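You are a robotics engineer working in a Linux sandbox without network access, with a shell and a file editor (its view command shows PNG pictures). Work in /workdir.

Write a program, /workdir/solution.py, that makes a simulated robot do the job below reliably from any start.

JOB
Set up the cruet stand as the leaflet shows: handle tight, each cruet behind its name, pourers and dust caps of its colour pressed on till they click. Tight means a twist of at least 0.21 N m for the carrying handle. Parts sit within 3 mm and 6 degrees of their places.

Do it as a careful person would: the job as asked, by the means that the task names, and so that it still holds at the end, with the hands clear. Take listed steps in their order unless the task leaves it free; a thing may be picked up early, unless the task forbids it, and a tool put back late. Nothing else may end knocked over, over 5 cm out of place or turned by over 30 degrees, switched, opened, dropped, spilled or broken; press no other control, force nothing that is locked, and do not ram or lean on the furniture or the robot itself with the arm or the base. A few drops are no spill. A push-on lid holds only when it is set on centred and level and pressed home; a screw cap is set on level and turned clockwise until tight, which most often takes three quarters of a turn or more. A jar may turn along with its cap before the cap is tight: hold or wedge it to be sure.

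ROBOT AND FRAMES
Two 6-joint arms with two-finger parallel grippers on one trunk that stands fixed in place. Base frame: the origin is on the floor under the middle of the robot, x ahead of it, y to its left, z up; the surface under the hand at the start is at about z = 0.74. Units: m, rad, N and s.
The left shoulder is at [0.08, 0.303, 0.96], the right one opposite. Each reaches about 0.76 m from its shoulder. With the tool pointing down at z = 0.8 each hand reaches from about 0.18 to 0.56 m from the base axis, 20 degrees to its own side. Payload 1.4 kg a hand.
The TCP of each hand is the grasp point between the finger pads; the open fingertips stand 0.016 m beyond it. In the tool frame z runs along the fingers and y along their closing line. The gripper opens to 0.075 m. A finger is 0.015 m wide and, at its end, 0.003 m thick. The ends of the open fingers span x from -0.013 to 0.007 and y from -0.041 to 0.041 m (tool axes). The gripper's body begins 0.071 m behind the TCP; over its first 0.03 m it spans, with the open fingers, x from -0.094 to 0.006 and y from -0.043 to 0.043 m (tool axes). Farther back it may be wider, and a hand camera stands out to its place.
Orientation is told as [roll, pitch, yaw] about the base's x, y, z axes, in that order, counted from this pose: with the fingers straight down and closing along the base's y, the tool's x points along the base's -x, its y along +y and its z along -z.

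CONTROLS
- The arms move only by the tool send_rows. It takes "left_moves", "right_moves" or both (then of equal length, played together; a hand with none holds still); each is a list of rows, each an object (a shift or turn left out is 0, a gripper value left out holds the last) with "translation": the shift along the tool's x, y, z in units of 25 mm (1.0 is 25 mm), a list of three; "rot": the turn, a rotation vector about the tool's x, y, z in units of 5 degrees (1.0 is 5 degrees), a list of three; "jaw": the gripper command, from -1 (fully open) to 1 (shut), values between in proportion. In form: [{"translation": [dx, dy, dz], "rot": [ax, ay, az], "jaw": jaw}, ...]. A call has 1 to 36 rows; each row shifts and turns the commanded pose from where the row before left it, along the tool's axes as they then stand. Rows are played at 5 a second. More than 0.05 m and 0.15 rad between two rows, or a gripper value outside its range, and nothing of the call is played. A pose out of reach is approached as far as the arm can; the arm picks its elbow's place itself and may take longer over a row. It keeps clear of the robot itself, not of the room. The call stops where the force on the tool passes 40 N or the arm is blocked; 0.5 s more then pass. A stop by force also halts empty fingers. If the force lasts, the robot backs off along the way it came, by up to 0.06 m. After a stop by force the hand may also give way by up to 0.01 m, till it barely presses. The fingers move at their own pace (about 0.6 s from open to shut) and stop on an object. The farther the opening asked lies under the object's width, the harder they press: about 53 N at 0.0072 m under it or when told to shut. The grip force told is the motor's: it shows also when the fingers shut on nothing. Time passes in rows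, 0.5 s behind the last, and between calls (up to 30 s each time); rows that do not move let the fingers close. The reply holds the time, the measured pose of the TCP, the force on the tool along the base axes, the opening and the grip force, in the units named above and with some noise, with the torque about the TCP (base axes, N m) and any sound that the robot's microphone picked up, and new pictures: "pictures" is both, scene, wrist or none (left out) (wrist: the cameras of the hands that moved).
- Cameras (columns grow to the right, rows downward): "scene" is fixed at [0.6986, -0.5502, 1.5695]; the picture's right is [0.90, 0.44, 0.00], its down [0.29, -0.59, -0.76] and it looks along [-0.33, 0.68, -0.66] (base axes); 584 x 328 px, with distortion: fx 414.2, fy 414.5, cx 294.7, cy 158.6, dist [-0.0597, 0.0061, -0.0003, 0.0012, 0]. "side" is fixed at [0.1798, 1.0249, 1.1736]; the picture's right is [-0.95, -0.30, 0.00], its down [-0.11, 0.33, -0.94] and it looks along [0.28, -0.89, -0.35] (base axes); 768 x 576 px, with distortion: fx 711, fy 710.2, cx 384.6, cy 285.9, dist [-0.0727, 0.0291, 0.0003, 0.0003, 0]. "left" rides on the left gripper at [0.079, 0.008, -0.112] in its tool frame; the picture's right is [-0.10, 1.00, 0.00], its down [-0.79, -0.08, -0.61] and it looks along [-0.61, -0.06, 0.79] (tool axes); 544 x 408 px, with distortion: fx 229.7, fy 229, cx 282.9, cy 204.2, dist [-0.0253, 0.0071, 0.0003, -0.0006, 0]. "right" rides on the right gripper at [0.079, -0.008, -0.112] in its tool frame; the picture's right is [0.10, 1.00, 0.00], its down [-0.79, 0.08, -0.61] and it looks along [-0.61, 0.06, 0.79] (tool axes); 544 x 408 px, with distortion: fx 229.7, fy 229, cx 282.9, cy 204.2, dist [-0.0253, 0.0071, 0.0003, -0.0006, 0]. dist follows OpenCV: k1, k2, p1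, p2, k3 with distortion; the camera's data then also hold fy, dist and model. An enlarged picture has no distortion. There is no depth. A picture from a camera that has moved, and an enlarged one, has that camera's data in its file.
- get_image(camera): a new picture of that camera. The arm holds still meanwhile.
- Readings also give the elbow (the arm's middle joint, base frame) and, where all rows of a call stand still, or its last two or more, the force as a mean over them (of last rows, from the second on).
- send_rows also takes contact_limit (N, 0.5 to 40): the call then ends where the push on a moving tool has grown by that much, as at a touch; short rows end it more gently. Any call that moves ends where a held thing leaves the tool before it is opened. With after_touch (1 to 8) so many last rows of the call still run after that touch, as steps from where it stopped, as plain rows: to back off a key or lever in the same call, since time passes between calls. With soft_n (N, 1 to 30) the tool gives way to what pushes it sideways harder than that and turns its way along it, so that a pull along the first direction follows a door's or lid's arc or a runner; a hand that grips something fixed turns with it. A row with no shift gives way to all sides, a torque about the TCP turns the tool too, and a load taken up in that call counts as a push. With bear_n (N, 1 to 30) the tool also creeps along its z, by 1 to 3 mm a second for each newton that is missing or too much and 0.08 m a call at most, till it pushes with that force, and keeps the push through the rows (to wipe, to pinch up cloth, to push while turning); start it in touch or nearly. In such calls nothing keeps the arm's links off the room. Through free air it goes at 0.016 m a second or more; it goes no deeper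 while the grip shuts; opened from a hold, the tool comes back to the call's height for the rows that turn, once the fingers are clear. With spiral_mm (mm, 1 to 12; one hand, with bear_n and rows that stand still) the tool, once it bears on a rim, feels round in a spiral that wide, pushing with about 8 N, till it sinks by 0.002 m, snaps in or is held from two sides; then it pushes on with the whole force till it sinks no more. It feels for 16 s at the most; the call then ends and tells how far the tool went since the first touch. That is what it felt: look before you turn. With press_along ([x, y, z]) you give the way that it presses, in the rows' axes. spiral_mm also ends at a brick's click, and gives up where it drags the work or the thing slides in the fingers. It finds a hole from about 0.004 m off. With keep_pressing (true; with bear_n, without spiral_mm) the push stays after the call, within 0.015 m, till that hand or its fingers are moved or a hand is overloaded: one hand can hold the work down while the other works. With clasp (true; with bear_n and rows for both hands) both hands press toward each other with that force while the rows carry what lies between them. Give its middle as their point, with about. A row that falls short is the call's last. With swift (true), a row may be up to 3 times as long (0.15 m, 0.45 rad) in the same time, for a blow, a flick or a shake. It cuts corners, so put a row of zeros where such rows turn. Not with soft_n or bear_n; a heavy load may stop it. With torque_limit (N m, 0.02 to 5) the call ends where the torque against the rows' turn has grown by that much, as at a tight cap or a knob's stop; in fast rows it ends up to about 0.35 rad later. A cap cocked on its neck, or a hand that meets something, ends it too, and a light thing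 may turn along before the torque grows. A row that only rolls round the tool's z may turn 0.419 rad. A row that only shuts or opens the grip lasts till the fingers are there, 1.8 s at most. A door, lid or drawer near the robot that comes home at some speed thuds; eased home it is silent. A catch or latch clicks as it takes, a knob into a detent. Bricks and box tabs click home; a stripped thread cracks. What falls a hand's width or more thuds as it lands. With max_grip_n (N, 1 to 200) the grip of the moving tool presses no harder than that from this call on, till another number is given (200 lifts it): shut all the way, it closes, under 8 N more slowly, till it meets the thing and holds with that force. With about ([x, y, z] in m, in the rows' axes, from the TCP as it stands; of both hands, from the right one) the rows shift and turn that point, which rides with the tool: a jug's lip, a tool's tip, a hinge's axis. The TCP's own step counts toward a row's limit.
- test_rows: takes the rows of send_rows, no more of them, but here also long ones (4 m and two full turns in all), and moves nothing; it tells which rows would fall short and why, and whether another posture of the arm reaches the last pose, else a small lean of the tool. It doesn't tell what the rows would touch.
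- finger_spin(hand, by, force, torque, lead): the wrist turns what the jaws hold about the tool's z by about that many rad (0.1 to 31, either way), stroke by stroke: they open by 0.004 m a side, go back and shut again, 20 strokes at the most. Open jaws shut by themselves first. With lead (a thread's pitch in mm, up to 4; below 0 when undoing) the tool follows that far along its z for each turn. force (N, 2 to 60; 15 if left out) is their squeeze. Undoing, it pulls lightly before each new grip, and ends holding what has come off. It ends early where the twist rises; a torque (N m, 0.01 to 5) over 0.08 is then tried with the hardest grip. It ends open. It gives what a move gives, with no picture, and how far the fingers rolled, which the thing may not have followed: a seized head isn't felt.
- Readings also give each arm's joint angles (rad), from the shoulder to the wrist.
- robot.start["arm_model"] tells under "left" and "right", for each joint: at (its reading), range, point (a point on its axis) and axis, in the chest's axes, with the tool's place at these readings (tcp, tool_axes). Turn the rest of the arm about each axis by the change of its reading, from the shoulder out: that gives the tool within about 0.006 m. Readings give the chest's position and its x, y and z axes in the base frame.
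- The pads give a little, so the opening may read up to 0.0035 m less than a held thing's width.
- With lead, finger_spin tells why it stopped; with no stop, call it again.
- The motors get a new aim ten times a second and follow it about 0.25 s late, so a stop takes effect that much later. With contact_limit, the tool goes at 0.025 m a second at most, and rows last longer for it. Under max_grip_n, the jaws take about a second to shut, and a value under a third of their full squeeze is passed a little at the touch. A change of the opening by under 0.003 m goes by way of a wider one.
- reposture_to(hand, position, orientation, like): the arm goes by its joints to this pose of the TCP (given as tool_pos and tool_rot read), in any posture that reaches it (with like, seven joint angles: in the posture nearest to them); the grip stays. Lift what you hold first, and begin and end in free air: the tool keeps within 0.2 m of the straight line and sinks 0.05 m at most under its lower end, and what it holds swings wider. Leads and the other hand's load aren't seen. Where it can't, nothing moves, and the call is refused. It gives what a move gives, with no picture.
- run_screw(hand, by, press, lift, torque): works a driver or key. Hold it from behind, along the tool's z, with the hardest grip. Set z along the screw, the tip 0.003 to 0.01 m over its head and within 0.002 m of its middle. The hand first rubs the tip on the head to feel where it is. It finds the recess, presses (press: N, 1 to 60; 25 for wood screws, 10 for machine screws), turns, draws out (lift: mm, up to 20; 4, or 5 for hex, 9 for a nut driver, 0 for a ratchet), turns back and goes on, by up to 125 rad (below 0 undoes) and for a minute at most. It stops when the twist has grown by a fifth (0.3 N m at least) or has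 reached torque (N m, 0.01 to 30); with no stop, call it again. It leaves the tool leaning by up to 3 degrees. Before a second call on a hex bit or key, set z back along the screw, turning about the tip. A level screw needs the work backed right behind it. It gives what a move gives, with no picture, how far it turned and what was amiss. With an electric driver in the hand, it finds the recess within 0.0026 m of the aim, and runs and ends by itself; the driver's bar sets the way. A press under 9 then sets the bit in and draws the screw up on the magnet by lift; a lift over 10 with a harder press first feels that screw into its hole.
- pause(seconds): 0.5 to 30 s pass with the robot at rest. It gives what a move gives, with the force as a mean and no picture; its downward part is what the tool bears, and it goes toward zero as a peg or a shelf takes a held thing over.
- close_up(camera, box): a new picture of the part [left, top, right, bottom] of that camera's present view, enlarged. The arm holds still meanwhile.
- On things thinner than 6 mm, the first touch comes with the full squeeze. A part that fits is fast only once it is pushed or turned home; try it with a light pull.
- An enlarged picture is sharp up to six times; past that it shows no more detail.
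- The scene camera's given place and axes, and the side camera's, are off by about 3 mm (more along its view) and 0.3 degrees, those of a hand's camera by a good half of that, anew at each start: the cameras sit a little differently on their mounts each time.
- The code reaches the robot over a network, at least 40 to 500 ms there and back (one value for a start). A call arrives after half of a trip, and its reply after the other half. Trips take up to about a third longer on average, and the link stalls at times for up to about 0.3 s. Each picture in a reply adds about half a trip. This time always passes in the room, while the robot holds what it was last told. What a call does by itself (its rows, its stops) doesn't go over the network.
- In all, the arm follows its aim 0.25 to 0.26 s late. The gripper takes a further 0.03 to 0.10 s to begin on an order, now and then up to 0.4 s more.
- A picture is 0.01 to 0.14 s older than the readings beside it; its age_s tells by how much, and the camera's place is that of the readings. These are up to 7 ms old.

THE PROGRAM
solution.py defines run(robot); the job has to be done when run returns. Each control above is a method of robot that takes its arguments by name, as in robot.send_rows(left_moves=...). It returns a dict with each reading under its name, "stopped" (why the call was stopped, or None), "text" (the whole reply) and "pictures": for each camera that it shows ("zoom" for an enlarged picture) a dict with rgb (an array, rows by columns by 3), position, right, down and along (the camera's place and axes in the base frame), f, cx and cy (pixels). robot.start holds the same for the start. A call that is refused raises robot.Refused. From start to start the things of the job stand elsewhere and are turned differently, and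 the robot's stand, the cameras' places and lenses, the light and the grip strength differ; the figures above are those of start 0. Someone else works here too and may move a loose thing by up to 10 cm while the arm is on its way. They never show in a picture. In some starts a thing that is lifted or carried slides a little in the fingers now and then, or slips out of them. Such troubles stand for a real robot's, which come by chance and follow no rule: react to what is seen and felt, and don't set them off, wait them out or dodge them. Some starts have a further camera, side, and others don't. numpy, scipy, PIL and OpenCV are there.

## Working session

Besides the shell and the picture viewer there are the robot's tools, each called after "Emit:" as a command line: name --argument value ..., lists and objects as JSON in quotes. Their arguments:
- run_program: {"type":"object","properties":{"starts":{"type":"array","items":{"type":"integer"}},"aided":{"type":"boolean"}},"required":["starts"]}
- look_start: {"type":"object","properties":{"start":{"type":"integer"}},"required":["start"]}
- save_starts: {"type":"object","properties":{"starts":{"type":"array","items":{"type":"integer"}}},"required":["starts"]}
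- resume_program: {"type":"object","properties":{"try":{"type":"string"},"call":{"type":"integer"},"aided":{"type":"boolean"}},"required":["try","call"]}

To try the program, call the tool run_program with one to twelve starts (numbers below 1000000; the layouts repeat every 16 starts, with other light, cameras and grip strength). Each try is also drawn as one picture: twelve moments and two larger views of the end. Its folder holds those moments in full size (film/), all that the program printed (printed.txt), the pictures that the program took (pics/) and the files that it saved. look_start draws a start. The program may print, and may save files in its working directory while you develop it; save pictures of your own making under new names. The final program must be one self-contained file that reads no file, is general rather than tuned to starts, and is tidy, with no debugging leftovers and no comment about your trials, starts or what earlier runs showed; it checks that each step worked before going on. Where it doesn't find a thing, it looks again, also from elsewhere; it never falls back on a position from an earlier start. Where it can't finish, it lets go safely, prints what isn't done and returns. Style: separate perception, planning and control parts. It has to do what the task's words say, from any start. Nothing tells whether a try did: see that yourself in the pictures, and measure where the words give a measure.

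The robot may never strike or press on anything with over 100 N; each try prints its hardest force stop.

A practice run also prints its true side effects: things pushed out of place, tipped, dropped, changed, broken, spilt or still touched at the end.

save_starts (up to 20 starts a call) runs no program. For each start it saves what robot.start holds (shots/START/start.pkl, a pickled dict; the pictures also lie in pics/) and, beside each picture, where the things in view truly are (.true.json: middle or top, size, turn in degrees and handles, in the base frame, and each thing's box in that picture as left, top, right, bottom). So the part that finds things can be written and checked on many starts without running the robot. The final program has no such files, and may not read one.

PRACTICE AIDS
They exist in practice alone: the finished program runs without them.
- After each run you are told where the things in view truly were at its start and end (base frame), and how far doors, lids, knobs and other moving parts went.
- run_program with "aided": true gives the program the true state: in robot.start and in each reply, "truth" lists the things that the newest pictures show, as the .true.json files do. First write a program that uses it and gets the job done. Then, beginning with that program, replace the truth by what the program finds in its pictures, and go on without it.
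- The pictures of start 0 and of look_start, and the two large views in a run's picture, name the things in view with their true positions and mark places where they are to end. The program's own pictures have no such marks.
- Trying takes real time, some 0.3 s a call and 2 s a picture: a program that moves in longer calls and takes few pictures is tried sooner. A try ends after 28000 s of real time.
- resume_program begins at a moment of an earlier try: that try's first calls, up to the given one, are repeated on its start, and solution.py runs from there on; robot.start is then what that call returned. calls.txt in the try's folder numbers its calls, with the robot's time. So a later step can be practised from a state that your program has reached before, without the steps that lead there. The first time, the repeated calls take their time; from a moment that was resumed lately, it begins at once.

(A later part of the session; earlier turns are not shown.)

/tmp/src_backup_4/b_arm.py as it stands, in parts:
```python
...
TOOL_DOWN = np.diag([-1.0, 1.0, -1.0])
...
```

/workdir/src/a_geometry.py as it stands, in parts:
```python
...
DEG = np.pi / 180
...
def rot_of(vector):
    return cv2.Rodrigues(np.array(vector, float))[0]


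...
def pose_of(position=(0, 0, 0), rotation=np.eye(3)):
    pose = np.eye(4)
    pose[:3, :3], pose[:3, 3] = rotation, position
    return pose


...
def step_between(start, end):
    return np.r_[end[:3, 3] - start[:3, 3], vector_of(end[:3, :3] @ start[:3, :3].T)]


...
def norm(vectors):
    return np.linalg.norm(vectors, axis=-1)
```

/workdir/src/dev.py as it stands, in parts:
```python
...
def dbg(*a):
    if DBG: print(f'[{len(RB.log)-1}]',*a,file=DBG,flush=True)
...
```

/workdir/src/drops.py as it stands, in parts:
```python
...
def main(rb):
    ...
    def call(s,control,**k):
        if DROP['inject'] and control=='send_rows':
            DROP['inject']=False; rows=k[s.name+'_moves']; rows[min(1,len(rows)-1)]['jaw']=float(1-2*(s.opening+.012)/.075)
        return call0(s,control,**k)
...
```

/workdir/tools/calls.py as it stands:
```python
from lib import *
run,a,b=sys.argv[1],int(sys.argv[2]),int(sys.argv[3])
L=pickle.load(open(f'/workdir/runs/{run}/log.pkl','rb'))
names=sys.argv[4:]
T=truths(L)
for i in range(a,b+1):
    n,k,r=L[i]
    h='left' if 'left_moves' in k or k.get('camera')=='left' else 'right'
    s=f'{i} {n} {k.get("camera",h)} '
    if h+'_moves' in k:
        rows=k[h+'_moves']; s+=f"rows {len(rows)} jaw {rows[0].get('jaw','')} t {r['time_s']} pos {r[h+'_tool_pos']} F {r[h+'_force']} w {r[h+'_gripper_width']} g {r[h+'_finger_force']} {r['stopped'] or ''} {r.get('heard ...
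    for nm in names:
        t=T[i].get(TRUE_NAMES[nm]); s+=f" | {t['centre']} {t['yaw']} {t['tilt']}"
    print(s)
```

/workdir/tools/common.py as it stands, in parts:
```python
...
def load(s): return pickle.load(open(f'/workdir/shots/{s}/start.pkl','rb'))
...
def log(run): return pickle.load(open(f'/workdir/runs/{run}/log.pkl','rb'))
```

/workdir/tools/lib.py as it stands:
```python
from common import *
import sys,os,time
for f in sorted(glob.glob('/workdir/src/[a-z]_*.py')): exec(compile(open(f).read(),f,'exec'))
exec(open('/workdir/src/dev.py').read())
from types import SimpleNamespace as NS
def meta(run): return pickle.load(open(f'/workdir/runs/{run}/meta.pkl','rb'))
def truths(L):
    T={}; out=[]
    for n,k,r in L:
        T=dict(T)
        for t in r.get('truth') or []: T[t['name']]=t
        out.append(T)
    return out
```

View /workdir/v/a.jpg

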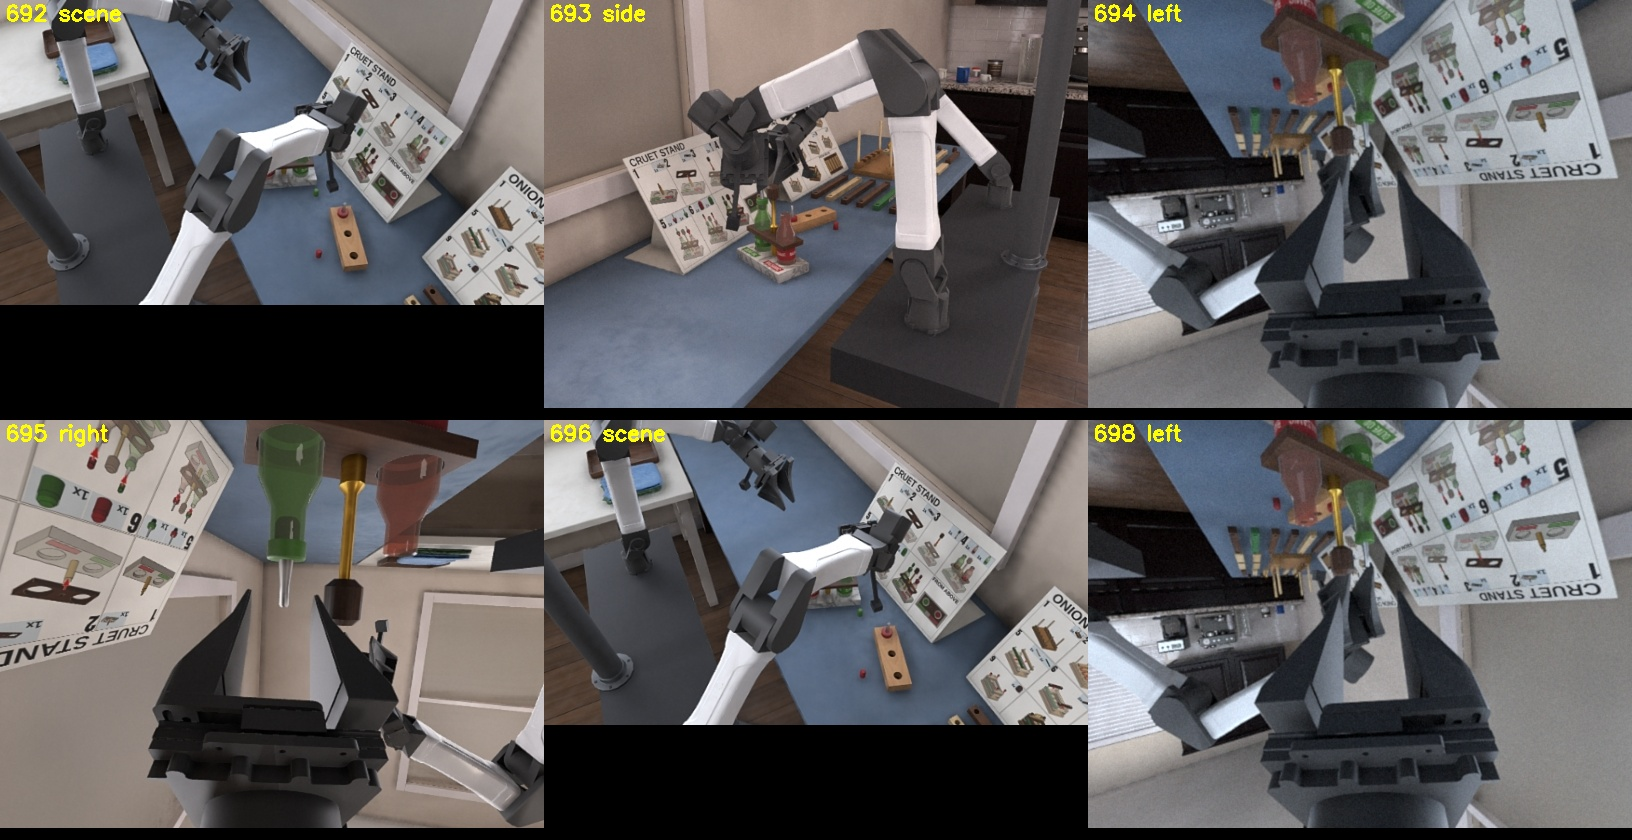

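```bash
cd /workdir/tools; cat cmdpose.py; cat > blocked.py <<'E'
from lib import *
out=[]
for d in sorted(glob.glob('/workdir/runs/016_start*'))+sorted(glob.glob('/workdir/runs/014_start4*')):
    L=pickle.load(open(d+'/log.pkl','rb')); 
    rd=lambda r,h: pose_of(r[h+'_tool_pos'],Rotation.from_euler('xyz',r[h+'_tool_rot']).as_matrix()@TOOL_DOWN)
    C={h:rd(L[0][2],h) for h in ('left','right')}; last={h:C[h] for h in C}
    for i,(n,k,r) in enumerate(L):
        for h in C:
            if h+'_moves' in k:
                for row in k[h+'_moves']: C[h]=C[h]@pose_of(np.array(row['translation'])*.025,rot_of(np.array(row['rot'])*5*DEG))
                b='blocked' in str(r['stopped']); s=step_between(last[h] if b else rd(r,h),C[h])
                if b or not r['stopped']: out.append((round(norm(s[:3])*1000),round(norm(s[3:])/DEG),b,d[-6:],i,len(k[h+'_moves'])))
                if r['stopped']: C[h]=rd(r,h)
                last[h]=rd(r,h)
    del L
out.sort(reverse=True); print(out[:22]); print([o for o in out if o[2]]); print(sorted(out,key=lambda o:-o[1])[:6])
E
python blocked.py
```

```text
from lib import *
run,h,a,b=sys.argv[1],sys.argv[2],int(sys.argv[3]),int(sys.argv[4])
L=pickle.load(open(f'/workdir/runs/{run}/log.pkl','rb'))
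rd=lambda r:pose_of(r[h+'_tool_pos'],Rotation.from_euler('xyz',r[h+'_tool_rot']).as_matrix()@TOOL_DOWN)
C=rd(L[0][2]); root=pose_of((0.06,0.3 if h=='left' else -0.3,0.96))
for i,(n,k,r) in enumerate(L[:b+1]):
    if h+'_moves' in k:
        for row in k[h+'_moves']: C=C@pose_of(np.array(row.get('translation',(0,0,0)))*.025,rot_of(np.array(row.get('rot',(0,0,0)))*5*DEG))
        if i>=a: print(i,len(k[h+'_moves']),'cmd',np.round(C[:3,3]*1000,1),'read',np.round(rd(r)[:3,3]*1000,1),'dq mrad',np.round((arm_angles(inverse(root)@C)-arm_angles(inverse(root)@rd(r)))*1000),'q',arm_angles(inverse(root)@rd(r)),r[h+'_force'],r[h+'_moment'],(r['stopped'] or '')[:30])
        if r['stopped']: C=rd(r)
[(135, 25, True, 'tart58', 1209, 3), (135, 25, True, 'tart58', 1201, 3), (135, 25, True, 'tart58', 1193, 3), (105, 18, True, 'tart63', 688, 3), (98, 18, False, 'tart58', 1057, 3), (93, 16, False, 'tart44', 411, 2), (87, 15, True, 'tart51', 440, 3), (85, 16, False, 'tart44', 325, 2), (83, 16, False, 'tart46', 423, 2), (82, 15, False, 'tart55', 419, 2), (82, 15, False, 'tart45', 358, 2), (81, 15, False, 'tart42', 488, 2), (80, 15, False, 'tart58', 1192, 3), (80, 14, False, 'tart58', 1208, 3), (80, 14, False, 'tart55', 528, 2), (79, 15, False, 'tart58', 1200, 3), (78, 14, False, 'tart42', 370, 2), (75, 15, False, 'tart58', 1379, 14), (75, 15, False, 'tart58', 1269, 14), (75, 15, False, 'tart46', 466, 2), (74, 15, False, 'tart58', 1351, 14), (74, 15, False, 'tart58', 1239, 14)]
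[(135, 25, True, 'tart58', 1209, 3), (135, 25, True, 'tart58', 1201, 3), (135, 25, True, 'tart58', 1193, 3), (105, 18, True, 'tart63', 688, 3), (87, 15, True, 'tart51', 440, 3)]
[(135, 25, True, 'tart58', 1209, 3), (135, 25, True, 'tart58', 1201, 3), (135, 25, True, 'tart58', 1193, 3), (105, 18, True, 'tart63', 688, 3), (98, 18, False, 'tart58', 1057, 3), (93, 16, False, 'tart44', 411, 2)]
```

```bash
cd /workdir/tools; cat > d.sh <<'E'
#!/bin/bash
# d.sh RUN a b [fit] : the debug lines between two calls
awk -F'[][]' -v a=$2 -v b=$3 '$2>=a && $2<=b' /workdir/runs/$1/dbg.txt | if [ -z "$4" ]; then grep -v '   fit'; else cat; fi | cut -c1-170
E
chmod +x d.sh; ./d.sh 016_start49 293 372 | head -30; python calls.py 016_start49 318 366 'green cruet' | awk '{print}' | sed 's/send_rows //; s/ F \[[^]]*\]//' | cut -c1-170
```

```text
[293] DROPPED green cruet from [0.37 0.05 0.88] to [0.307, 0.04, 0.762] -77.0 90 
[293] SETBACK the held thing left the tool (deliberate)
[293] recover False
[300] notice_moves -> ['green cruet']
[304] choose green cruet ['side', 'right'] [([0.368, 0.056, 0.762], 90), ([0.282, 0.035, 0.762], 90), ([0.243, 0.03, 0.762], 90), ([0.328, 0.052, 0.762], 90)]
[306] find_again -> green cruet  [0.37 0.06 0.76] lean 90 err [-2.9  3.2  0. ]
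[306] pick green cruet right tilt 1.50 width 0.044 cost 1.35
[310] notice_moves -> []
[319] pick -> w 0.0432
[319] set_down [0.49 0.   0.76]
[325] press -> 1.5 0 F [0.7, 0.8, -1.2] thud green cruet off [   9.2 -205.8    7.4] turn [-91.3  32.3  63.3] fast False TRUE ([89.0, -177.3, -58.2], 90, -61.0)
[328] SETBACK the green cruet has been put down anew
[332] notice_moves -> ['green cruet']
[336] choose green cruet ['right', 'left'] [([0.495, -0.001, 0.762], 90), ([0.415, -0.043, 0.762], 90), ([0.421, -0.044, 0.762], 90), ([0.384, -0.065, 0.762], 90), ([0.46
[338] find_again -> green cruet  [ 0.49 -0.01  0.76] lean 90 err [-9.8 -1.3  0.7]
[338] pick green cruet left tilt 1.05 width 0.025 cost 1.33
[343] notice_moves -> []
[345] SETBACK the green cruet is not where it was
[345] recover True
[352] notice_moves -> ['green cruet']
[356] choose green cruet ['left', 'side'] [([0.407, -0.052, 0.762], 90), ([0.407, -0.052, 0.762], 90), ([0.396, -0.061, 0.762], 90), ([0.309, -0.134, 0.762], 90), ([0.309
[358] find_again -> green cruet  [ 0.41 -0.06  0.76] lean 90 err [-8.8 -2.7  1.6]
[358] pick green cruet right tilt 0.90 width 0.025 cost 2.87
[364] notice_moves -> []
318 right rows 5 jaw  t 557.1 pos [0.2929, 0.0449, 0.7968] w 0.0432 g 49.9   | [0.305, 0.04, 0.778] -77.0 90
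319 close_up right  | [0.305, 0.04, 0.778] -77.0 90
320 right rows 2 jaw  t 558.6 pos [0.293, 0.0438, 0.8267] w 0.0432 g 50.4   | [0.304, 0.039, 0.808] -78.0 90
321 right rows 8 jaw  t 560.9 pos [0.4356, -0.0291, 0.7984] w 0.0432 g 49.9   | [0.442, -0.031, 0.784] -61.0 91
322 close_up right  | [0.442, -0.031, 0.784] -61.0 91
323 right rows 1 jaw  t 562.4 pos [0.4344, -0.0302, 0.7991] w 0.0432 g 49.9   | [0.44, -0.032, 0.783] -61.0 90
324 right rows 6 jaw  t 564.3 pos [0.4328, -0.0295, 0.7778] w 0.0432 g 49.9   | [0.44, -0.032, 0.763] -61.0 90
325 right rows 2 jaw  t 565.4 pos [0.4327, -0.0293, 0.7776] w 0.0432 g 49.9   | [0.44, -0.033, 0.763] -61.0 90
326 right rows 2 jaw  t 566.5 pos [0.4328, -0.029, 0.7777] w 0.0432 g 50.0   | [0.44, -0.032, 0.762] -61.0 90
327 right rows 1 jaw -0.4933333333333332 t 567.9 pos [0.4326, -0.0285, 0.7778] w 0.0561 g 0.0   | [0.442, -0.035, 0.762] -61.0 90
328 right rows 6 jaw  t 569.8 pos [0.4323, -0.0325, 0.8203] w 0.0561 g 0.0   | [0.442, -0.035, 0.762] -61.0 90
329 get_image scene  | [0.442, -0.035, 0.762] -61.0 90
330 get_image side  | [0.442, -0.035, 0.762] -61.0 90
331 get_image left  | [0.442, -0.035, 0.762] -61.0 90
332 get_image right  | [0.442, -0.035, 0.762] -61.0 90
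333 get_image scene  | [0.442, -0.035, 0.762] -61.0 90
334 get_image side  | [0.442, -0.035, 0.762] -61.0 90
335 get_image left  | [0.442, -0.035, 0.762] -61.0 90
336 get_image right  | [0.442, -0.035, 0.762] -61.0 90
337 close_up right  | [0.442, -0.035, 0.762] -61.0 90
338 close_up left  | [0.442, -0.035, 0.762] -61.0 90
339 right rows 19 jaw  t 586.8 pos [0.2611, -0.397, 1.0006] w 0.0561 g 0.0   | [0.442, -0.035, 0.762] -61.0 90
340 left rows 1 jaw -0.14666666666666672 t 587.9 pos [0.2795, 0.2971, 0.9989] w 0.043 g 0.0   | [0.442, -0.035, 0.762] -61.0 90
341 left rows 30 jaw  t 594.7 pos [0.2959, 0.2085, 0.9685] w 0.043 g 0.0   | [0.442, -0.035, 0.762] -61.0 90
342 left rows 12 jaw  t 597.8 pos [0.3727, -0.0819, 0.9134] w 0.043 g 0.0   | [0.442, -0.035, 0.762] -61.0 90
343 get_image left  | [0.442, -0.035, 0.762] -61.0 90
344 left rows 4 jaw  t 600.5 pos [0.3726, -0.084, 0.8205] w 0.043 g 0.0   | [0.383, -0.082, 0.762] -52.0 90
345 close_up left  | [0.366, -0.094, 0.762] -51.0 90
346 left rows 2 jaw  t 602.0 pos [0.3719, -0.0805, 0.8171] w 0.043 g 0.0   | [0.366, -0.094, 0.762] -51.0 90
347 left rows 1 jaw 0.013333333333333197 t 602.9 pos [0.3711, -0.0806, 0.8149] w 0.0371 g 0.1   | [0.366, -0.094, 0.762] -51.0 90
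348 left rows 6 jaw  t 604.8 pos [0.3595, -0.0847, 0.8527] w 0.0371 g 0.1   | [0.366, -0.094, 0.762] -51.0 90
349 get_image scene  | [0.366, -0.094, 0.762] -51.0 90
350 get_image side  | [0.366, -0.094, 0.762] -51.0 90
351 get_image left  | [0.366, -0.094, 0.762] -51.0 90
352 get_image right  | [0.366, -0.094, 0.762] -51.0 90
353 get_image scene  | [0.366, -0.094, 0.762] -51.0 90
354 get_image side  | [0.366, -0.094, 0.762] -51.0 90
355 get_image left  | [0.366, -0.094, 0.762] -51.0 90
356 get_image right  | [0.366, -0.094, 0.762] -51.0 90
357 close_up left  | [0.366, -0.094, 0.762] -51.0 90
358 close_up side  | [0.366, -0.094, 0.762] -51.0 90
359 left rows 2 jaw  t 618.6 pos [0.3597, -0.0835, 0.8839] w 0.0371 g 0.1   | [0.366, -0.094, 0.762] -51.0 90
360 left rows 31 jaw  t 625.7 pos [0.2571, 0.3908, 0.9996] w 0.0371 g 0.1   | [0.366, -0.094, 0.762] -51.0 90
361 right rows 1 jaw -0.14666666666666672 t 626.8 pos [0.2617, -0.3976, 1.0022] w 0.0432 g 0.1   | [0.366, -0.094, 0.762] -51.0 90
362 right rows 16 jaw  t 630.7 pos [0.3147, -0.1523, 0.9501] w 0.0432 g 0.1   | [0.366, -0.094, 0.762] -51.0 90
363 right rows 1 jaw  t 631.6 pos [0.3136, -0.1513, 0.9214] w 0.0432 g 0.2   | [0.366, -0.094, 0.762] -51.0 90
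364 get_image right  | [0.366, -0.094, 0.762] -51.0 90
365 right rows 4 jaw  t 634.1 pos [0.3131, -0.1504, 0.8172] w 0.0432 g 0.0   | [0.366, -0.094, 0.762] -51.0 90
366 close_up right  | [0.366, -0.094, 0.762] -51.0 90
```

```bash
cd /workdir/tools; ./d.sh 016_start49 364 380 fit| head -12; python calls.py 016_start49 366 378 'green cruet' | sed 's/send_rows //; s/ F \[[^]]*\]//' | cut -c1-200; echo; ./d.sh 016_start52 236 300 | head; python calls.py 016_start52 262 276 'green cruet' | sed 's/send_rows //; s/ F \[[^]]*\]//' | cut -c1-200
```

```text
[364] notice_moves -> []
[366]    fit right green cruet 0.94 [-1.4  2.8 -2.7]
[371]    fit right green cruet 0.85 [ 0.1 -0.3  0.6]
[376]    fit right green cruet 0.75 [ 0.5 -0.4 -1.4]
[376] pick -> w 0.024
[378] SETBACK stopped in row 2 (right hand): the held thing left the tool; the commanded pose is now the measured one
[378] recover False
366 close_up right  | [0.366, -0.094, 0.762] -51.0 90
367 right rows 4 jaw  t 636.0 pos [0.315, -0.1374, 0.7907] w 0.0432 g 0.1   | [0.366, -0.094, 0.762] -51.0 90
368 right rows 1 jaw  t 636.9 pos [0.3187, -0.1359, 0.7886] w 0.0432 g 0.1   | [0.366, -0.094, 0.762] -51.0 90
369 right rows 1 jaw  t 637.8 pos [0.3146, -0.1366, 0.7872] w 0.0432 g 0.1   | [0.366, -0.094, 0.762] -51.0 90
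370 right rows 1 jaw  t 638.7 pos [0.3178, -0.1349, 0.7902] w 0.0432 g 0.1   | [0.366, -0.094, 0.762] -51.0 90
371 close_up right  | [0.366, -0.094, 0.762] -51.0 90
372 right rows 2 jaw  t 640.3 pos [0.3167, -0.1305, 0.778] w 0.0432 g 0.0   | [0.366, -0.094, 0.762] -51.0 90
373 right rows 1 jaw  t 641.2 pos [0.3184, -0.13, 0.7759] w 0.0432 g 0.0   | [0.366, -0.094, 0.762] -51.0 90
374 right rows 1 jaw 1.0 t 642.3 pos [0.3189, -0.1294, 0.7758] w 0.024 g 49.8   | [0.366, -0.093, 0.762] -51.0 90
375 right rows 5 jaw  t 644.0 pos [0.3175, -0.1302, 0.794] w 0.024 g 50.1   | [0.363, -0.094, 0.779] -47.0 89
376 close_up right  | [0.363, -0.094, 0.779] -47.0 89
377 right rows 2 jaw  t 645.9 pos [0.3206, -0.1315, 0.8271] w 0.0155 g 0.1   | [0.315, -0.07, 0.763] 144.0 89
378 right rows 18 jaw  t 647.0 pos [0.3244, -0.123, 0.8344] w 0.0 g 38.8 stopped in row 2 (right hand): the held thing left the tool; the commanded pose is now the measured one thud | [0.243, -0.01, 0

[238] pick -> w 0.043
[238] set_down [0.44 0.06 0.76]
[244] press -> 1.5 0 F [1.3, -1.0, 0.3]  green cruet off [-127.   -38.6    5.4] turn [-68.3  63.7 -47.3] fast False TRUE ([116.3, -46.9, -59.2], 90, 167.0)
[247] SETBACK the green cruet has been put down anew
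[251] notice_moves -> ['green cruet']
[255] choose green cruet ['left', 'side'] [([0.448, 0.058, 0.762], 90), ([0.446, 0.059, 0.762], 90), ([0.415, -0.065, 0.762], 90), ([0.417, -0.066, 0.762], 90)]
[257] find_again -> green cruet  [0.45 0.06 0.76] lean 90 err [-2.2  0.5  0.5]
[257] pick green cruet left tilt 1.20 width 0.025 cost 1.65
[261] notice_moves -> []
[270] pick -> w 0.024
262 left rows 3 jaw  t 549.5 pos [0.3952, -0.08, 0.8157] w 0.043 g 0.0   | [0.434, -0.004, 0.762] 167.0 90
263 close_up left  | [0.434, -0.004, 0.762] 167.0 90
264 left rows 4 jaw  t 552.1 pos [0.4026, -0.0763, 0.7872] w 0.043 g 0.0   | [0.434, -0.004, 0.762] 167.0 90
265 left rows 1 jaw  t 553.3 pos [0.4062, -0.0758, 0.7874] w 0.043 g 0.1   | [0.434, -0.004, 0.762] 167.0 90
266 close_up left  | [0.434, -0.004, 0.762] 167.0 90
267 left rows 2 jaw  t 555.4 pos [0.4082, -0.0729, 0.7752] w 0.043 g 0.0   | [0.434, -0.004, 0.762] 167.0 90
268 left rows 1 jaw 1.0 t 556.8 pos [0.4085, -0.0747, 0.7766] w 0.024 g 59.9   | [0.434, -0.006, 0.762] 167.0 90
269 left rows 5 jaw  t 558.8 pos [0.4107, -0.0749, 0.798] w 0.024 g 60.2   | [0.435, -0.007, 0.783] 167.0 90
270 close_up left  | [0.435, -0.007, 0.783] 167.0 90
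271 left rows 8 jaw  t 562.6 pos [0.341, 0.0107, 0.9996] w 0.0 g 41.7 stopped in row 8 (left hand): the held thing left the tool; the commanded pose is now the measured one  | [0.509, -0.079, 0.762] -
272 left rows 2 jaw  t 564.0 pos [0.3402, 0.0096, 0.9996] w 0.0 g 41.8   | [0.493, -0.085, 0.762] -157.0 90
273 left rows 1 jaw 0.013333333333333197 t 565.3 pos [0.3404, 0.0096, 0.9997] w 0.037 g 0.0   | [0.493, -0.085, 0.762] -157.0 90
274 left rows 6 jaw  t 567.5 pos [0.3346, 0.0209, 1.0468] w 0.037 g 0.0   | [0.493, -0.085, 0.762] -157.0 90
275 get_image scene  | [0.493, -0.085, 0.762] -157.0 90
276 get_image side  | [0.493, -0.085, 0.762] -157.0 90
```

```bash
cd /workdir/tools; ./d.sh 016_start58 513 560 fit | cut -c1-130 | head -36; echo; ./d.sh 016_start63 565 672 fit | grep -v 'recover\|notice' | cut -c1-130 | head -50
```

```text
[513] DROPPED green pourer from [ 0.45 -0.15  0.84] to [0.435, -0.163, 0.789] -104.0 27 
[513] SETBACK the held thing left the tool (deliberate)
[513] recover False
[520] notice_moves -> ['green pourer']
[524] choose green pourer ['right', 'left'] [([0.439, -0.169, 0.782], 90), ([0.452, -0.143, 0.782], 90)]
[526]    fit right green pourer 0.48 [-1.7 -2.7 -0.8]
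[526]    fit left green pourer 0.19 [0. 0. 0.]
[526]    fit right green pourer 0.48 [-10.5 -21.4  -2.1]
[526]    fit left green pourer 0.19 [0. 0. 0.]
[526] find_again -> green pourer  [ 0.44 -0.17  0.78] lean 83 err [ 9.   4.9 -5.9]
[526] pick green pourer right tilt 1.50 width 0.027600000000000003 cost 3.64
[529] notice_moves -> []
[531]    fit right green pourer 0.20 [0. 0. 0.]
[531] SETBACK the green pourer is not where it was
[531] recover False
[538] notice_moves -> ['green pourer']
[542] choose green pourer ['right', 'side'] [([0.441, -0.173, 0.782], 90), ([0.432, -0.145, 0.782], 90)]
[544]    fit right green pourer 0.50 [-3.   1.3 -0.8]
[544]    fit side green pourer 0.28 [0. 0. 0.]
[544]    fit right green pourer 0.36 [0. 0. 0.]
[544]    fit side green pourer 0.41 [ 1.7 -3.4  1.8]
[544] find_again -> green pourer  [ 0.44 -0.17  0.78] lean 92 err [ 0.3  5.7 -8. ]
[544] pick green pourer right tilt 1.35 width 0.027600000000000003 cost 2.40
[548] notice_moves -> []
[550]    fit right green pourer 0.21 [0. 0. 0.]
[550] SETBACK the green pourer is not where it was
[550] recover True
[557] notice_moves -> ['green pourer']

[565] DROPPED green pourer from [ 0.54 -0.11  0.9 ] to [0.548, -0.155, 0.799] -108.0 0 
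[565] SETBACK the held thing left the tool (deliberate)
[576] choose green pourer ['side'] [([0.431, -0.4, 0.754], 90), ([0.433, -0.37, 0.754], 90)]
[577]    fit side green pourer 0.32 [0. 0. 0.]
[577]    fit side green pourer 0.31 [0. 0. 0.]
[577] choose green pourer ['side'] [([0.431, -0.576, 0.754], 90), ([0.435, -0.547, 0.754], 90)]
[578]    fit side green pourer 0.30 [0. 0. 0.]
[578]    fit side green pourer 0.26 [0. 0. 0.]
[578] choose green pourer ['scene'] [([0.553, -0.156, 0.768], 0)]
[579]    fit scene green pourer 0.71 [3.5 4.4 2. ]
[579] find_again -> green pourer  [ 0.56 -0.15  0.77] lean 0 err [  8.3   3.8 -15.8]
[579] pick green pourer right tilt 1.05 width 0.027600000000000003 cost 1.23
[584]    fit right green pourer 0.40 [ 3.8  9.5 11.8]
[587]    fit right green pourer 0.45 [-3.8 -4.3  4.6]
[592]    fit right green pourer 0.73 [-4.6 -7.2  1.8]
[592] SETBACK the green pourer has slid in the fingers
[592] set_down [ 0.55 -0.15  0.77]
[598] press -> 1.5 0 F [0.1, -0.1, 0.7]  green pourer off [ 195.7   -8.7 -115.4] turn [-0.2 -0.1 -0. ] fast False TRUE ([-1.7, -19
[609] choose green pourer ['side'] [([0.433, -0.448, 0.754], 90), ([0.431, -0.418, 0.754], 90)]
[610]    fit side green pourer 0.22 [0. 0. 0.]
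[610]    fit side green pourer 0.33 [0. 0. 0.]
[610] choose green pourer ['left'] [([0.567, -0.162, 0.768], 0)]
[611]    fit left green pourer 0.55 [-0.6  2.2  3.4]
[611] find_again -> green pourer  [ 0.56 -0.16  0.77] lean 0 err [ 13.3 -12.9 -15.8]
[611] choose green cap ['right'] [([0.59, -0.033, 0.74], 0)]
[612]    fit right green cap 0.58 [-1.3 -1.9  0.4]
[612] find_again -> green cap  [ 0.59 -0.04  0.74] lean 0 err [28.1 -5.6  0. ]
[612] pick green pourer right tilt 1.05 width 0.027600000000000003 cost 1.19
[615] SETBACK something has been moved
[623] choose green cap ['side'] [([0.431, -0.618, 0.747], 90), ([0.452, -0.627, 0.747], 90)]
[624]    fit side green cap 0.54 [-1.9 -3.4  1.7]
[624]    fit side green cap 0.54 [-3.5 -0.6 -0.2]
[624] find_again -> green cap  [ 0.43 -0.62  0.75] lean 94 err [-119.4 -595.2   -3. ]
[624] pick green pourer right tilt 1.05 width 0.027600000000000003 cost 1.19
[629]    fit right green pourer 0.11 [0. 0. 0.]
[629] SETBACK the green pourer is not where it was
[640] choose green pourer ['left'] [([0.567, -0.163, 0.768], 0)]
[641]    fit left green pourer 0.65 [-2.5  5.1  1. ]
[641] find_again -> green pourer  [ 0.56 -0.16  0.77] lean 0 err [ 12.7 -11.8 -15.8]
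[641] pick green pourer right tilt 1.05 width 0.027600000000000003 cost 1.55
[646]    fit right green pourer 0.28 [0. 0. 0.]
[646] SETBACK the green pourer is not where it was
[657] choose green pourer ['left'] [([0.562, -0.157, 0.768], 0)]
[658]    fit left green pourer 0.65 [1.4 0.5 1.2]
[658] find_again -> green pourer  [ 0.56 -0.16  0.77] lean 0 err [ 11.2 -10.2 -15.8]
[658] pick green pourer right tilt 1.05 width 0.027600000000000003 cost 2.27
[663]    fit right green pourer 0.55 [-13.6   5.8   1.9]
[667]    fit right green pourer 0.56 [0.9 2.5 0.3]
[672]    fit right green pourer 0.78 [-1.3 -2.6  0.1]
[672] pick -> w 0.0262
```

```bash
cd /workdir; cat src/f_belief.py | sed -n 1,219p
```

```text
# ======================================================================================
# Perception: one Kalman filter over a tree of frames (arms, cameras, parts)
# ======================================================================================

def spread(shift, turn):
    """Covariance of a pose from standard deviations in mm and degrees."""
    return np.diag(np.r_[np.broadcast_to(shift, 3) * MM, np.broadcast_to(turn, 3) * DEG] ** 2)


def cross_matrix(v):
    return np.array([[0, -v[2], v[1]], [v[2], 0, -v[0]], [-v[1], v[0], 0]])


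class Frame:
    """Something whose pose in its parent's frame is estimated."""

    def __init__(self, belief, parent, local, covariance, shape=None):
        self.belief, self.parent, self.local, self.shape = belief, parent, local, shape
        self.block = belief.add(self, covariance)

    @property
    def parent_pose(self):
        return np.eye(4) if self.parent is None else self.parent.pose

    @property
    def pose(self):
        return self.parent_pose @ self.local

    @property
    def position(self):
        return self.pose[:3, 3]

    def attach(self, parent, local, covariance):
        self.parent, self.local = parent, local
        self.belief.fade(self.block, 0.0, covariance)

    def loosen(self, covariance):
        self.belief.fade(self.block, 1.0, covariance)

    def save(self):
        return self.local

    def restore(self, saved, step):
        self.local = nudged(saved, step)

    def own_twists(self):
        axes = self.parent_pose[:3, :3]
        return np.block([[axes, cross_matrix(self.position) @ axes], [np.zeros((3, 3)), axes]])

    def twists(self):
        """How the frame moves (velocity at the origin, turn) with each number of the filter's state."""
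        total = np.zeros((6, len(self.belief.covariance))) if self.parent is None else self.parent.twists()
        total[:, self.block] += self.own_twists()
        return total


class Joints(Frame):
    """An arm's joints: each truly stands at its reading plus a lasting offset plus its gear's play."""

    OFFSET = np.array([0.6, 0.8, 0.8, 3.5, 3.5, 3.5]) * DEG
    DRIFT = np.array([0.03, 0.06, 0.06, 0.08, 0.05, 0.04]) * DEG
    BACKLASH = np.array([0.15, 0.04, 0.04, 0.03, 0.05, 0.055]) * DEG
    SCATTER = np.array([0.06, 0.04, 0.04, 0.06, 0.05, 0.05]) * DEG

    def __init__(self, belief, parent, reading):
        self.reading, self.slack, self.error = reading, np.zeros(6), np.zeros(12)
        super().__init__(belief, parent, None, np.diag(np.r_[self.OFFSET, self.SCATTER + self.BACKLASH] ** 2))
        self.restore(self.error, 0)

    @property
    def offset(self):
        return self.error[:6] + self.error[6:] + self.slack

    def read(self, reading):
        change, self.reading = reading - self.reading, reading
        self.slack = np.clip(self.slack - change, -self.BACKLASH, self.BACKLASH)
        kept = np.r_[np.ones(6), np.exp(-np.abs(change) / (0.3 * DEG))]
        drift = self.DRIFT ** 2 * np.abs(change[:5]).sum()
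        self.belief.fade(self.block, kept, np.diag(np.r_[drift, self.SCATTER ** 2 * (1 - kept[6:] ** 2)]))
        self.restore(self.error * kept, 0)

    def save(self):
        return self.error

    def restore(self, saved, step):
        self.error = saved + step
        self.local, self.points, self.axes = arm_chain(self.reading + self.offset)

    def own_twists(self):
        points, axes = carry(self.parent_pose, self.points), self.axes @ self.parent_pose[:3, :3].T
        return np.tile(np.c_[np.cross(points, axes), axes].T, 2)


class Belief:
    """The frames with their joint covariance; pictures correct them."""

    def __init__(self):
        self.frames, self.covariance = [], np.zeros((0, 0))

    def add(self, frame, covariance):
        size = len(self.covariance)
        self.frames.append(frame)
        self.covariance = np.pad(self.covariance, (0, len(covariance)))
        self.covariance[size:, size:] = covariance
        return slice(size, len(self.covariance))

    def fade(self, block, kept, added):
        self.covariance[block, :] *= np.reshape(kept, (-1, 1))
        self.covariance[:, block] *= kept
        self.covariance[block, block] += added

    def doubt(self, frame, other, point):
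        """Covariance of a point's place on one frame as seen from another."""
        moves = np.c_[np.eye(3), -cross_matrix(point)] @ (frame.twists() - other.twists())
        return moves @ self.covariance @ moves.T

    def save(self):
        return [frame.save() for frame in self.frames], self.covariance.copy()

    def restore(self, saved, step=None):
        states, self.covariance = saved[0], saved[1].copy()
        for frame, state in zip(self.frames, states):
            frame.restore(state, np.zeros(frame.block.stop - frame.block.start) if step is None else step[frame.block])


class EdgeSet:
    """One body's outline in a view with the edges found near it, linear in the body's twist.

    Each picture may also show the body a little displaced, and its outline a little swollen."""

    def __init__(self, view, camera, body, scenery, covariance, limit):
        self.body = body
        self.outline = outline = Outline(view, body.shape, body.pose, scenery)
        self.moves = np.pad(body.twists() - camera.twists(), ((0, 1), (0, 0)))
        points = carry(body.pose, outline.local)
        self.depth = carry(inverse(view.pose), points)[:, 2]
        self.slopes = np.c_[self.gradient(view, points, outline.normal), outline.outward * view.f / self.depth]
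        doubt = self.moves @ covariance @ self.moves.T
        self.doubt = np.sqrt(np.einsum('ni,ij,nj->n', self.slopes, doubt, self.slopes).max(initial=0))
        self.reach = float(np.clip(3 * self.doubt + 4, 0, limit))
        self.noise = np.hypot(0.3, 0.05 * MM * view.f / self.depth) * np.sqrt(max(3.0, len(outline) / 25))
        self.information, self.pull = np.zeros((7, 7)), np.zeros(7)
        if len(outline):
            self.offsets, self.scores = outline.match(view, self.reach)
            blur = 0.1 * MM + 0.15 * self.depth.mean() / view.f
            sizes = np.diag([blur] * 3 + [0.1 * DEG] * 3 + [1.2 * blur])
            sizes[:3, 3:6] = cross_matrix(points.mean(axis=0)) @ sizes[3:6, 3:6]
            self.nuisance = sizes @ sizes.T

    @staticmethod
    def gradient(view, points, normals):
        local = carry(inverse(view.pose), points)
        push = np.c_[normals, -(normals * local[:, :2]).sum(axis=1) / local[:, 2]] * (view.f / local[:, 2:])
        push = push @ view.pose[:3, :3].T
        return np.c_[push, np.cross(points, push)]

    def equations(self, step, narrowing):
        """Normal equations for a further step, from the edge that suits each point best."""
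        twist = self.moves @ step
        expected = self.slopes @ (twist + self.nuisance @ (self.pull - self.information @ twist))
        width = max(self.reach * narrowing, 0.8)
        pick = (self.scores * np.exp(-0.5 * ((self.offsets - expected[:, None]) / (1.5 * width)) ** 2)).argmax(axis=1)
        found, self.score = (values[np.arange(len(pick)), pick] for values in (self.offsets, self.scores))
        self.misfit = found - expected
        self.weight = self.outline.trust * np.minimum(self.score / 0.3, 1) / (1 + (self.misfit / width) ** 2) ** 2
        weighted = self.slopes.T * (self.weight / self.noise ** 2)
        weighted = np.linalg.solve(np.eye(7) + weighted @ self.slopes @ self.nuisance, weighted)
        self.information, self.pull = weighted @ self.slopes, weighted @ found
        return self.moves.T @ self.information @ self.moves, self.moves.T @ self.pull

    def quality(self, view):
        """The share of the outline that was found where the fit puts it."""
        close = np.abs(self.misfit) < np.maximum(1.3, 0.4 * MM * view.f / self.depth)
        return float(self.outline.trust @ (close * np.minimum(self.score / 0.15, 1)) / self.outline.trust.sum())


def fit_view(belief, view, camera, bodies, scenery=()):
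    """Corrects the belief so that the bodies' edges meet the picture's.

    scenery holds the frames that may hide them. Gives, for each body that shows, how well it fits."""
    saved = belief.save()
    prior, size = saved[1], len(saved[1])
    step, covariance = np.zeros(size), prior

    def edge_set(body, limit):
        view.pose = camera.pose
        others = [(frame.shape, frame.pose) for frame in dict.fromkeys([*bodies, *scenery]) if frame is not body]
        return EdgeSet(view, camera, body, others, covariance, limit)

    def solve(information, pull):
        posterior = np.linalg.solve(np.eye(size) + prior @ information, prior)
        return posterior @ (pull + information @ step), (posterior + posterior.T) / 2

    for body in bodies:
        edges = edge_set(body, 4)
        if len(edges.outline) >= 12 and edges.doubt > 4:
            shift = edges.outline.best_shift(view, min(3.5 * edges.doubt, 0.2 * view.f))
            middle = np.tile(carry(body.pose, edges.outline.local).mean(axis=0), (2, 1))
            rows = EdgeSet.gradient(view, middle, np.eye(2)) @ edges.moves[:6]
            gain = covariance @ rows.T @ np.linalg.inv(rows @ covariance @ rows.T + 4 * np.eye(2))
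            step, covariance = step + gain @ shift, covariance - gain @ rows @ covariance
            belief.restore(saved, step)
    sets = []
    for limit in (24, 12, 6, 4):
        sets = [edges for edges in (edge_set(body, limit) for body in bodies) if len(edges.outline) >= 8]
        if not sets:
            belief.restore(saved)
            return {}
        new_step = step
        for narrowing in (0.6, 0.45, 0.33, 0.25, 0.2):
            terms = [edges.equations(new_step - step, narrowing) for edges in sets]
            new_step, posterior = solve(*(sum(column) for column in zip(*terms)))
        step = new_step
        belief.restore(saved, step)
    belief.covariance = posterior
    view.pose, view.edge_sets = camera.pose, sets
    return {edges.body: edges.quality(view) for edges in sets}
```

```bash
cd /workdir; sed -n 1,85p src/e_view.py; ls runs/016_start51 | head -20; cd tools; ./d.sh 016_start51 109 174 fit | grep -v 'recover\|notice' | cut -c1-150 | head -8; ./d.sh 016_start54 43 60 fit | cut -c1-150 | head; ./d.sh 016_start56 354 372 fit | cut -c1-150 | head -12
```

```text
# ======================================================================================
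# Perception: pictures, and fitting the models to their edges
# ======================================================================================

def colour_features(rgb):
    logs = np.log(np.maximum(rgb, 0) + 8)
    return np.stack([logs[..., 0] - logs[..., 1], logs[..., 2] - logs[..., 1], logs.mean(axis=-1)], axis=-1)


def colour_cast(rgb):
    """How the table's colour in this picture differs from the palette's; None if too little of it shows."""
    features = colour_features(cv2.blur(rgb.astype(np.float32), (5, 5))[::4, ::4]).reshape(-1, 3)
    table = features[(features[:, 1] - features[:, 0] > 0.17) & (features[:, 1] > 0.07) & (features[:, 2] > 3.9)]
    if len(table) < 0.08 * len(features):
        return None
    return ((np.median(table, axis=0) - SURFACE_MEAN[SURFACE['table']]) * (0.8, 0.8, 0.6)).astype(np.float32)


def likeness(features, surface):
    """From 0 to 1: how well the colours suit the surface."""
    distance = (((features - SURFACE_MEAN[surface]) / SURFACE_SPREAD[surface]) ** 2).sum(axis=-1)
    return (1 + distance / 9) ** -2.5


class View:
    """A picture free of distortion, with the camera's pose (columns: right, down, along)."""

    def __init__(self, picture, cast=None):
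        self.f, self.centre = float(picture['f']), np.array([picture['cx'], picture['cy']], float)
        rgb = np.ascontiguousarray(picture['rgb'][..., :3])
        if np.any(picture.get('dist', 0)):
            lens, ideal = (np.array([[self.f, 0, self.centre[0]], [0, fy, self.centre[1]], [0, 0, 1]])
                           for fy in (picture['fy'], self.f))
            rgb = cv2.undistort(rgb, lens, np.array(picture['dist'], float), None, ideal)
        self.size = np.array(rgb.shape[1::-1])
        self.rgb = rgb.astype(np.float32)
        own_cast = colour_cast(rgb)
        self.cast = own_cast if own_cast is not None else np.zeros(3, np.float32) if cast is None else cast
        left, _, right = np.linalg.svd(np.array([picture['right'], picture['down'], picture['along']]).T)
        self.pose = pose_of(picture['position'], left @ right)
        self.blurred, self.maps, self.blind = {}, {}, np.inf

    def project(self, points):
        local = carry(inverse(self.pose), points)
        return self.centre + self.f * local[..., :2] / np.maximum(local[..., 2:], 0.01)

    def rays(self, pixels):
        flat = (np.asarray(pixels) - self.centre) / self.f
        return np.concatenate([flat, np.ones_like(flat[..., :1])], axis=-1) @ self.pose[:3, :3].T

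    def on_plane(self, pixels, height):
        rays = self.rays(pixels)
        return self.pose[:3, 3] + rays * ((height - self.pose[2, 3]) / np.minimum(rays[..., 2:], -1e-3))

    def coarse_pixels(self, step):
        return np.stack(np.meshgrid(*(np.arange((step - 1) / 2, size, step) for size in self.size)), axis=-1)

    def enlarged(self, image):
        return cv2.resize(image.astype(np.float32), tuple(self.size), interpolation=cv2.INTER_NEAREST)

    def shows(self, pixels, margin=2):
        return np.all((pixels >= margin) & (pixels <= self.size - 1 - margin), axis=-1)

    def pixel_size(self, point):
        return norm(point - self.pose[:3, 3]) / self.f

    def smooth(self, blur):
        if blur not in self.blurred:
            self.blurred[blur] = cv2.GaussianBlur(self.rgb, (0, 0), blur)
        return self.blurred[blur]

    def surface_map(self, surface):
        if surface not in self.maps:
            self.maps[surface] = likeness(colour_features(self.smooth(0.8)) - self.cast, surface).astype(np.float32)
        return self.maps[surface]


def sample(image, pixels):
    """The image's values at an array of pixel places."""
    flat = pixels.reshape(-1, 2).astype(np.float32)
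    grid = np.resize(flat, (-(-len(flat) // 512), 512, 2))
    values = cv2.remap(image, grid, None, cv2.INTER_LINEAR, borderMode=cv2.BORDER_REPLICATE)
    return values.reshape(-1, *image.shape[2:])[:len(flat)].reshape(*pixels.shape[:-1], *image.shape[2:])
calls.txt
dbg.txt
film
film.png
fit
log.pkl
meta.pkl
pics
printed.txt
solution.py
[109] DROPPED handle from [ 0.53 -0.28  0.84] to [0.57, -0.251, 0.767] 162.0 103 
[109] SETBACK the held thing left the tool (deliberate)
[120] choose handle ['left', 'scene'] [([0.435, -0.561, 0.749], 86), ([0.431, -0.441, 0.749], 86)]
[122]    fit left handle 0.37 [0. 0. 0.]
[122]    fit scene handle 0.24 [0. 0. 0.]
[122]    fit left handle 0.28 [0. 0. 0.]
[122]    fit scene handle 0.19 [0. 0. 0.]
[122] choose handle ['side', 'scene'] [([0.601, -0.559, 0.749], 86), ([0.597, -0.439, 0.749], 86)]
[43] DROPPED guard from [0.41 0.12 0.91] to [0.383, 0.145, 0.789] -90.0 46 
[43] SETBACK the held thing left the tool (deliberate)
[43] recover False
[50] notice_moves -> ['guard']
[54] find_again -> guard LOST [0.41 0.12 0.91] lean 0 err [ 31.  -26.4 130.8]
[60] find_again -> guard LOST [0.41 0.12 0.91] lean 0 err [ 31.  -26.4 130.8]
[354] DROPPED green pourer from [ 0.43 -0.05  0.85] to [0.45, -0.056, 0.789] -92.0 28 
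[354] SETBACK the held thing left the tool (deliberate)
[354] recover False
[361] notice_moves -> ['green pourer']
[365] choose green pourer ['left', 'right'] [([0.448, -0.054, 0.768], 0)]
[367]    fit left green pourer 0.36 [0. 0. 0.]
[367]    fit right green pourer 0.22 [0. 0. 0.]
[367] choose green pourer ['side', 'right'] [([0.281, -0.49, 0.754], 90), ([0.282, -0.484, 0.754], 90), ([0.283, -0.46, 0.754], 90), ([0.281, -0.465, 
[369]    fit side green pourer 0.13 [0. 0. 0.]
[369]    fit right green pourer 0.17 [0. 0. 0.]
[369]    fit side green pourer 0.25 [0. 0. 0.]
[369]    fit right green pourer 0.21 [0. 0. 0.]
```

```bash
cd /workdir && wc -l src/*.py && cat build.sh && cp -r src /tmp/src_backup_5
```

```text
   101 src/a_geometry.py
    60 src/b_arm.py
   181 src/c_shapes.py
   167 src/d_parts.py
    97 src/dev.py
    53 src/drops.py
   162 src/e_view.py
    62 src/exp5.py
     6 src/exp6.py
    21 src/exp7.py
   219 src/f_belief.py
     4 src/full.py
   114 src/g_search.py
   377 src/h_plan.py
   210 src/i_hand.py
   262 src/j_world.py
   109 src/k_job.py
   309 src/l_job.py
    15 src/m_run.py
  2529 total
#!/bin/bash
# build.sh EXP : development build ; build.sh final : the clean program
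cd /workdir
if [ "$1" = final ]; then cat src/0_head.py src/[a-z]_*.py > solution.py; else cat src/[a-z]_*.py src/dev.py src/$1.py > solution.py; fi
python -m py_compile solution.py
```

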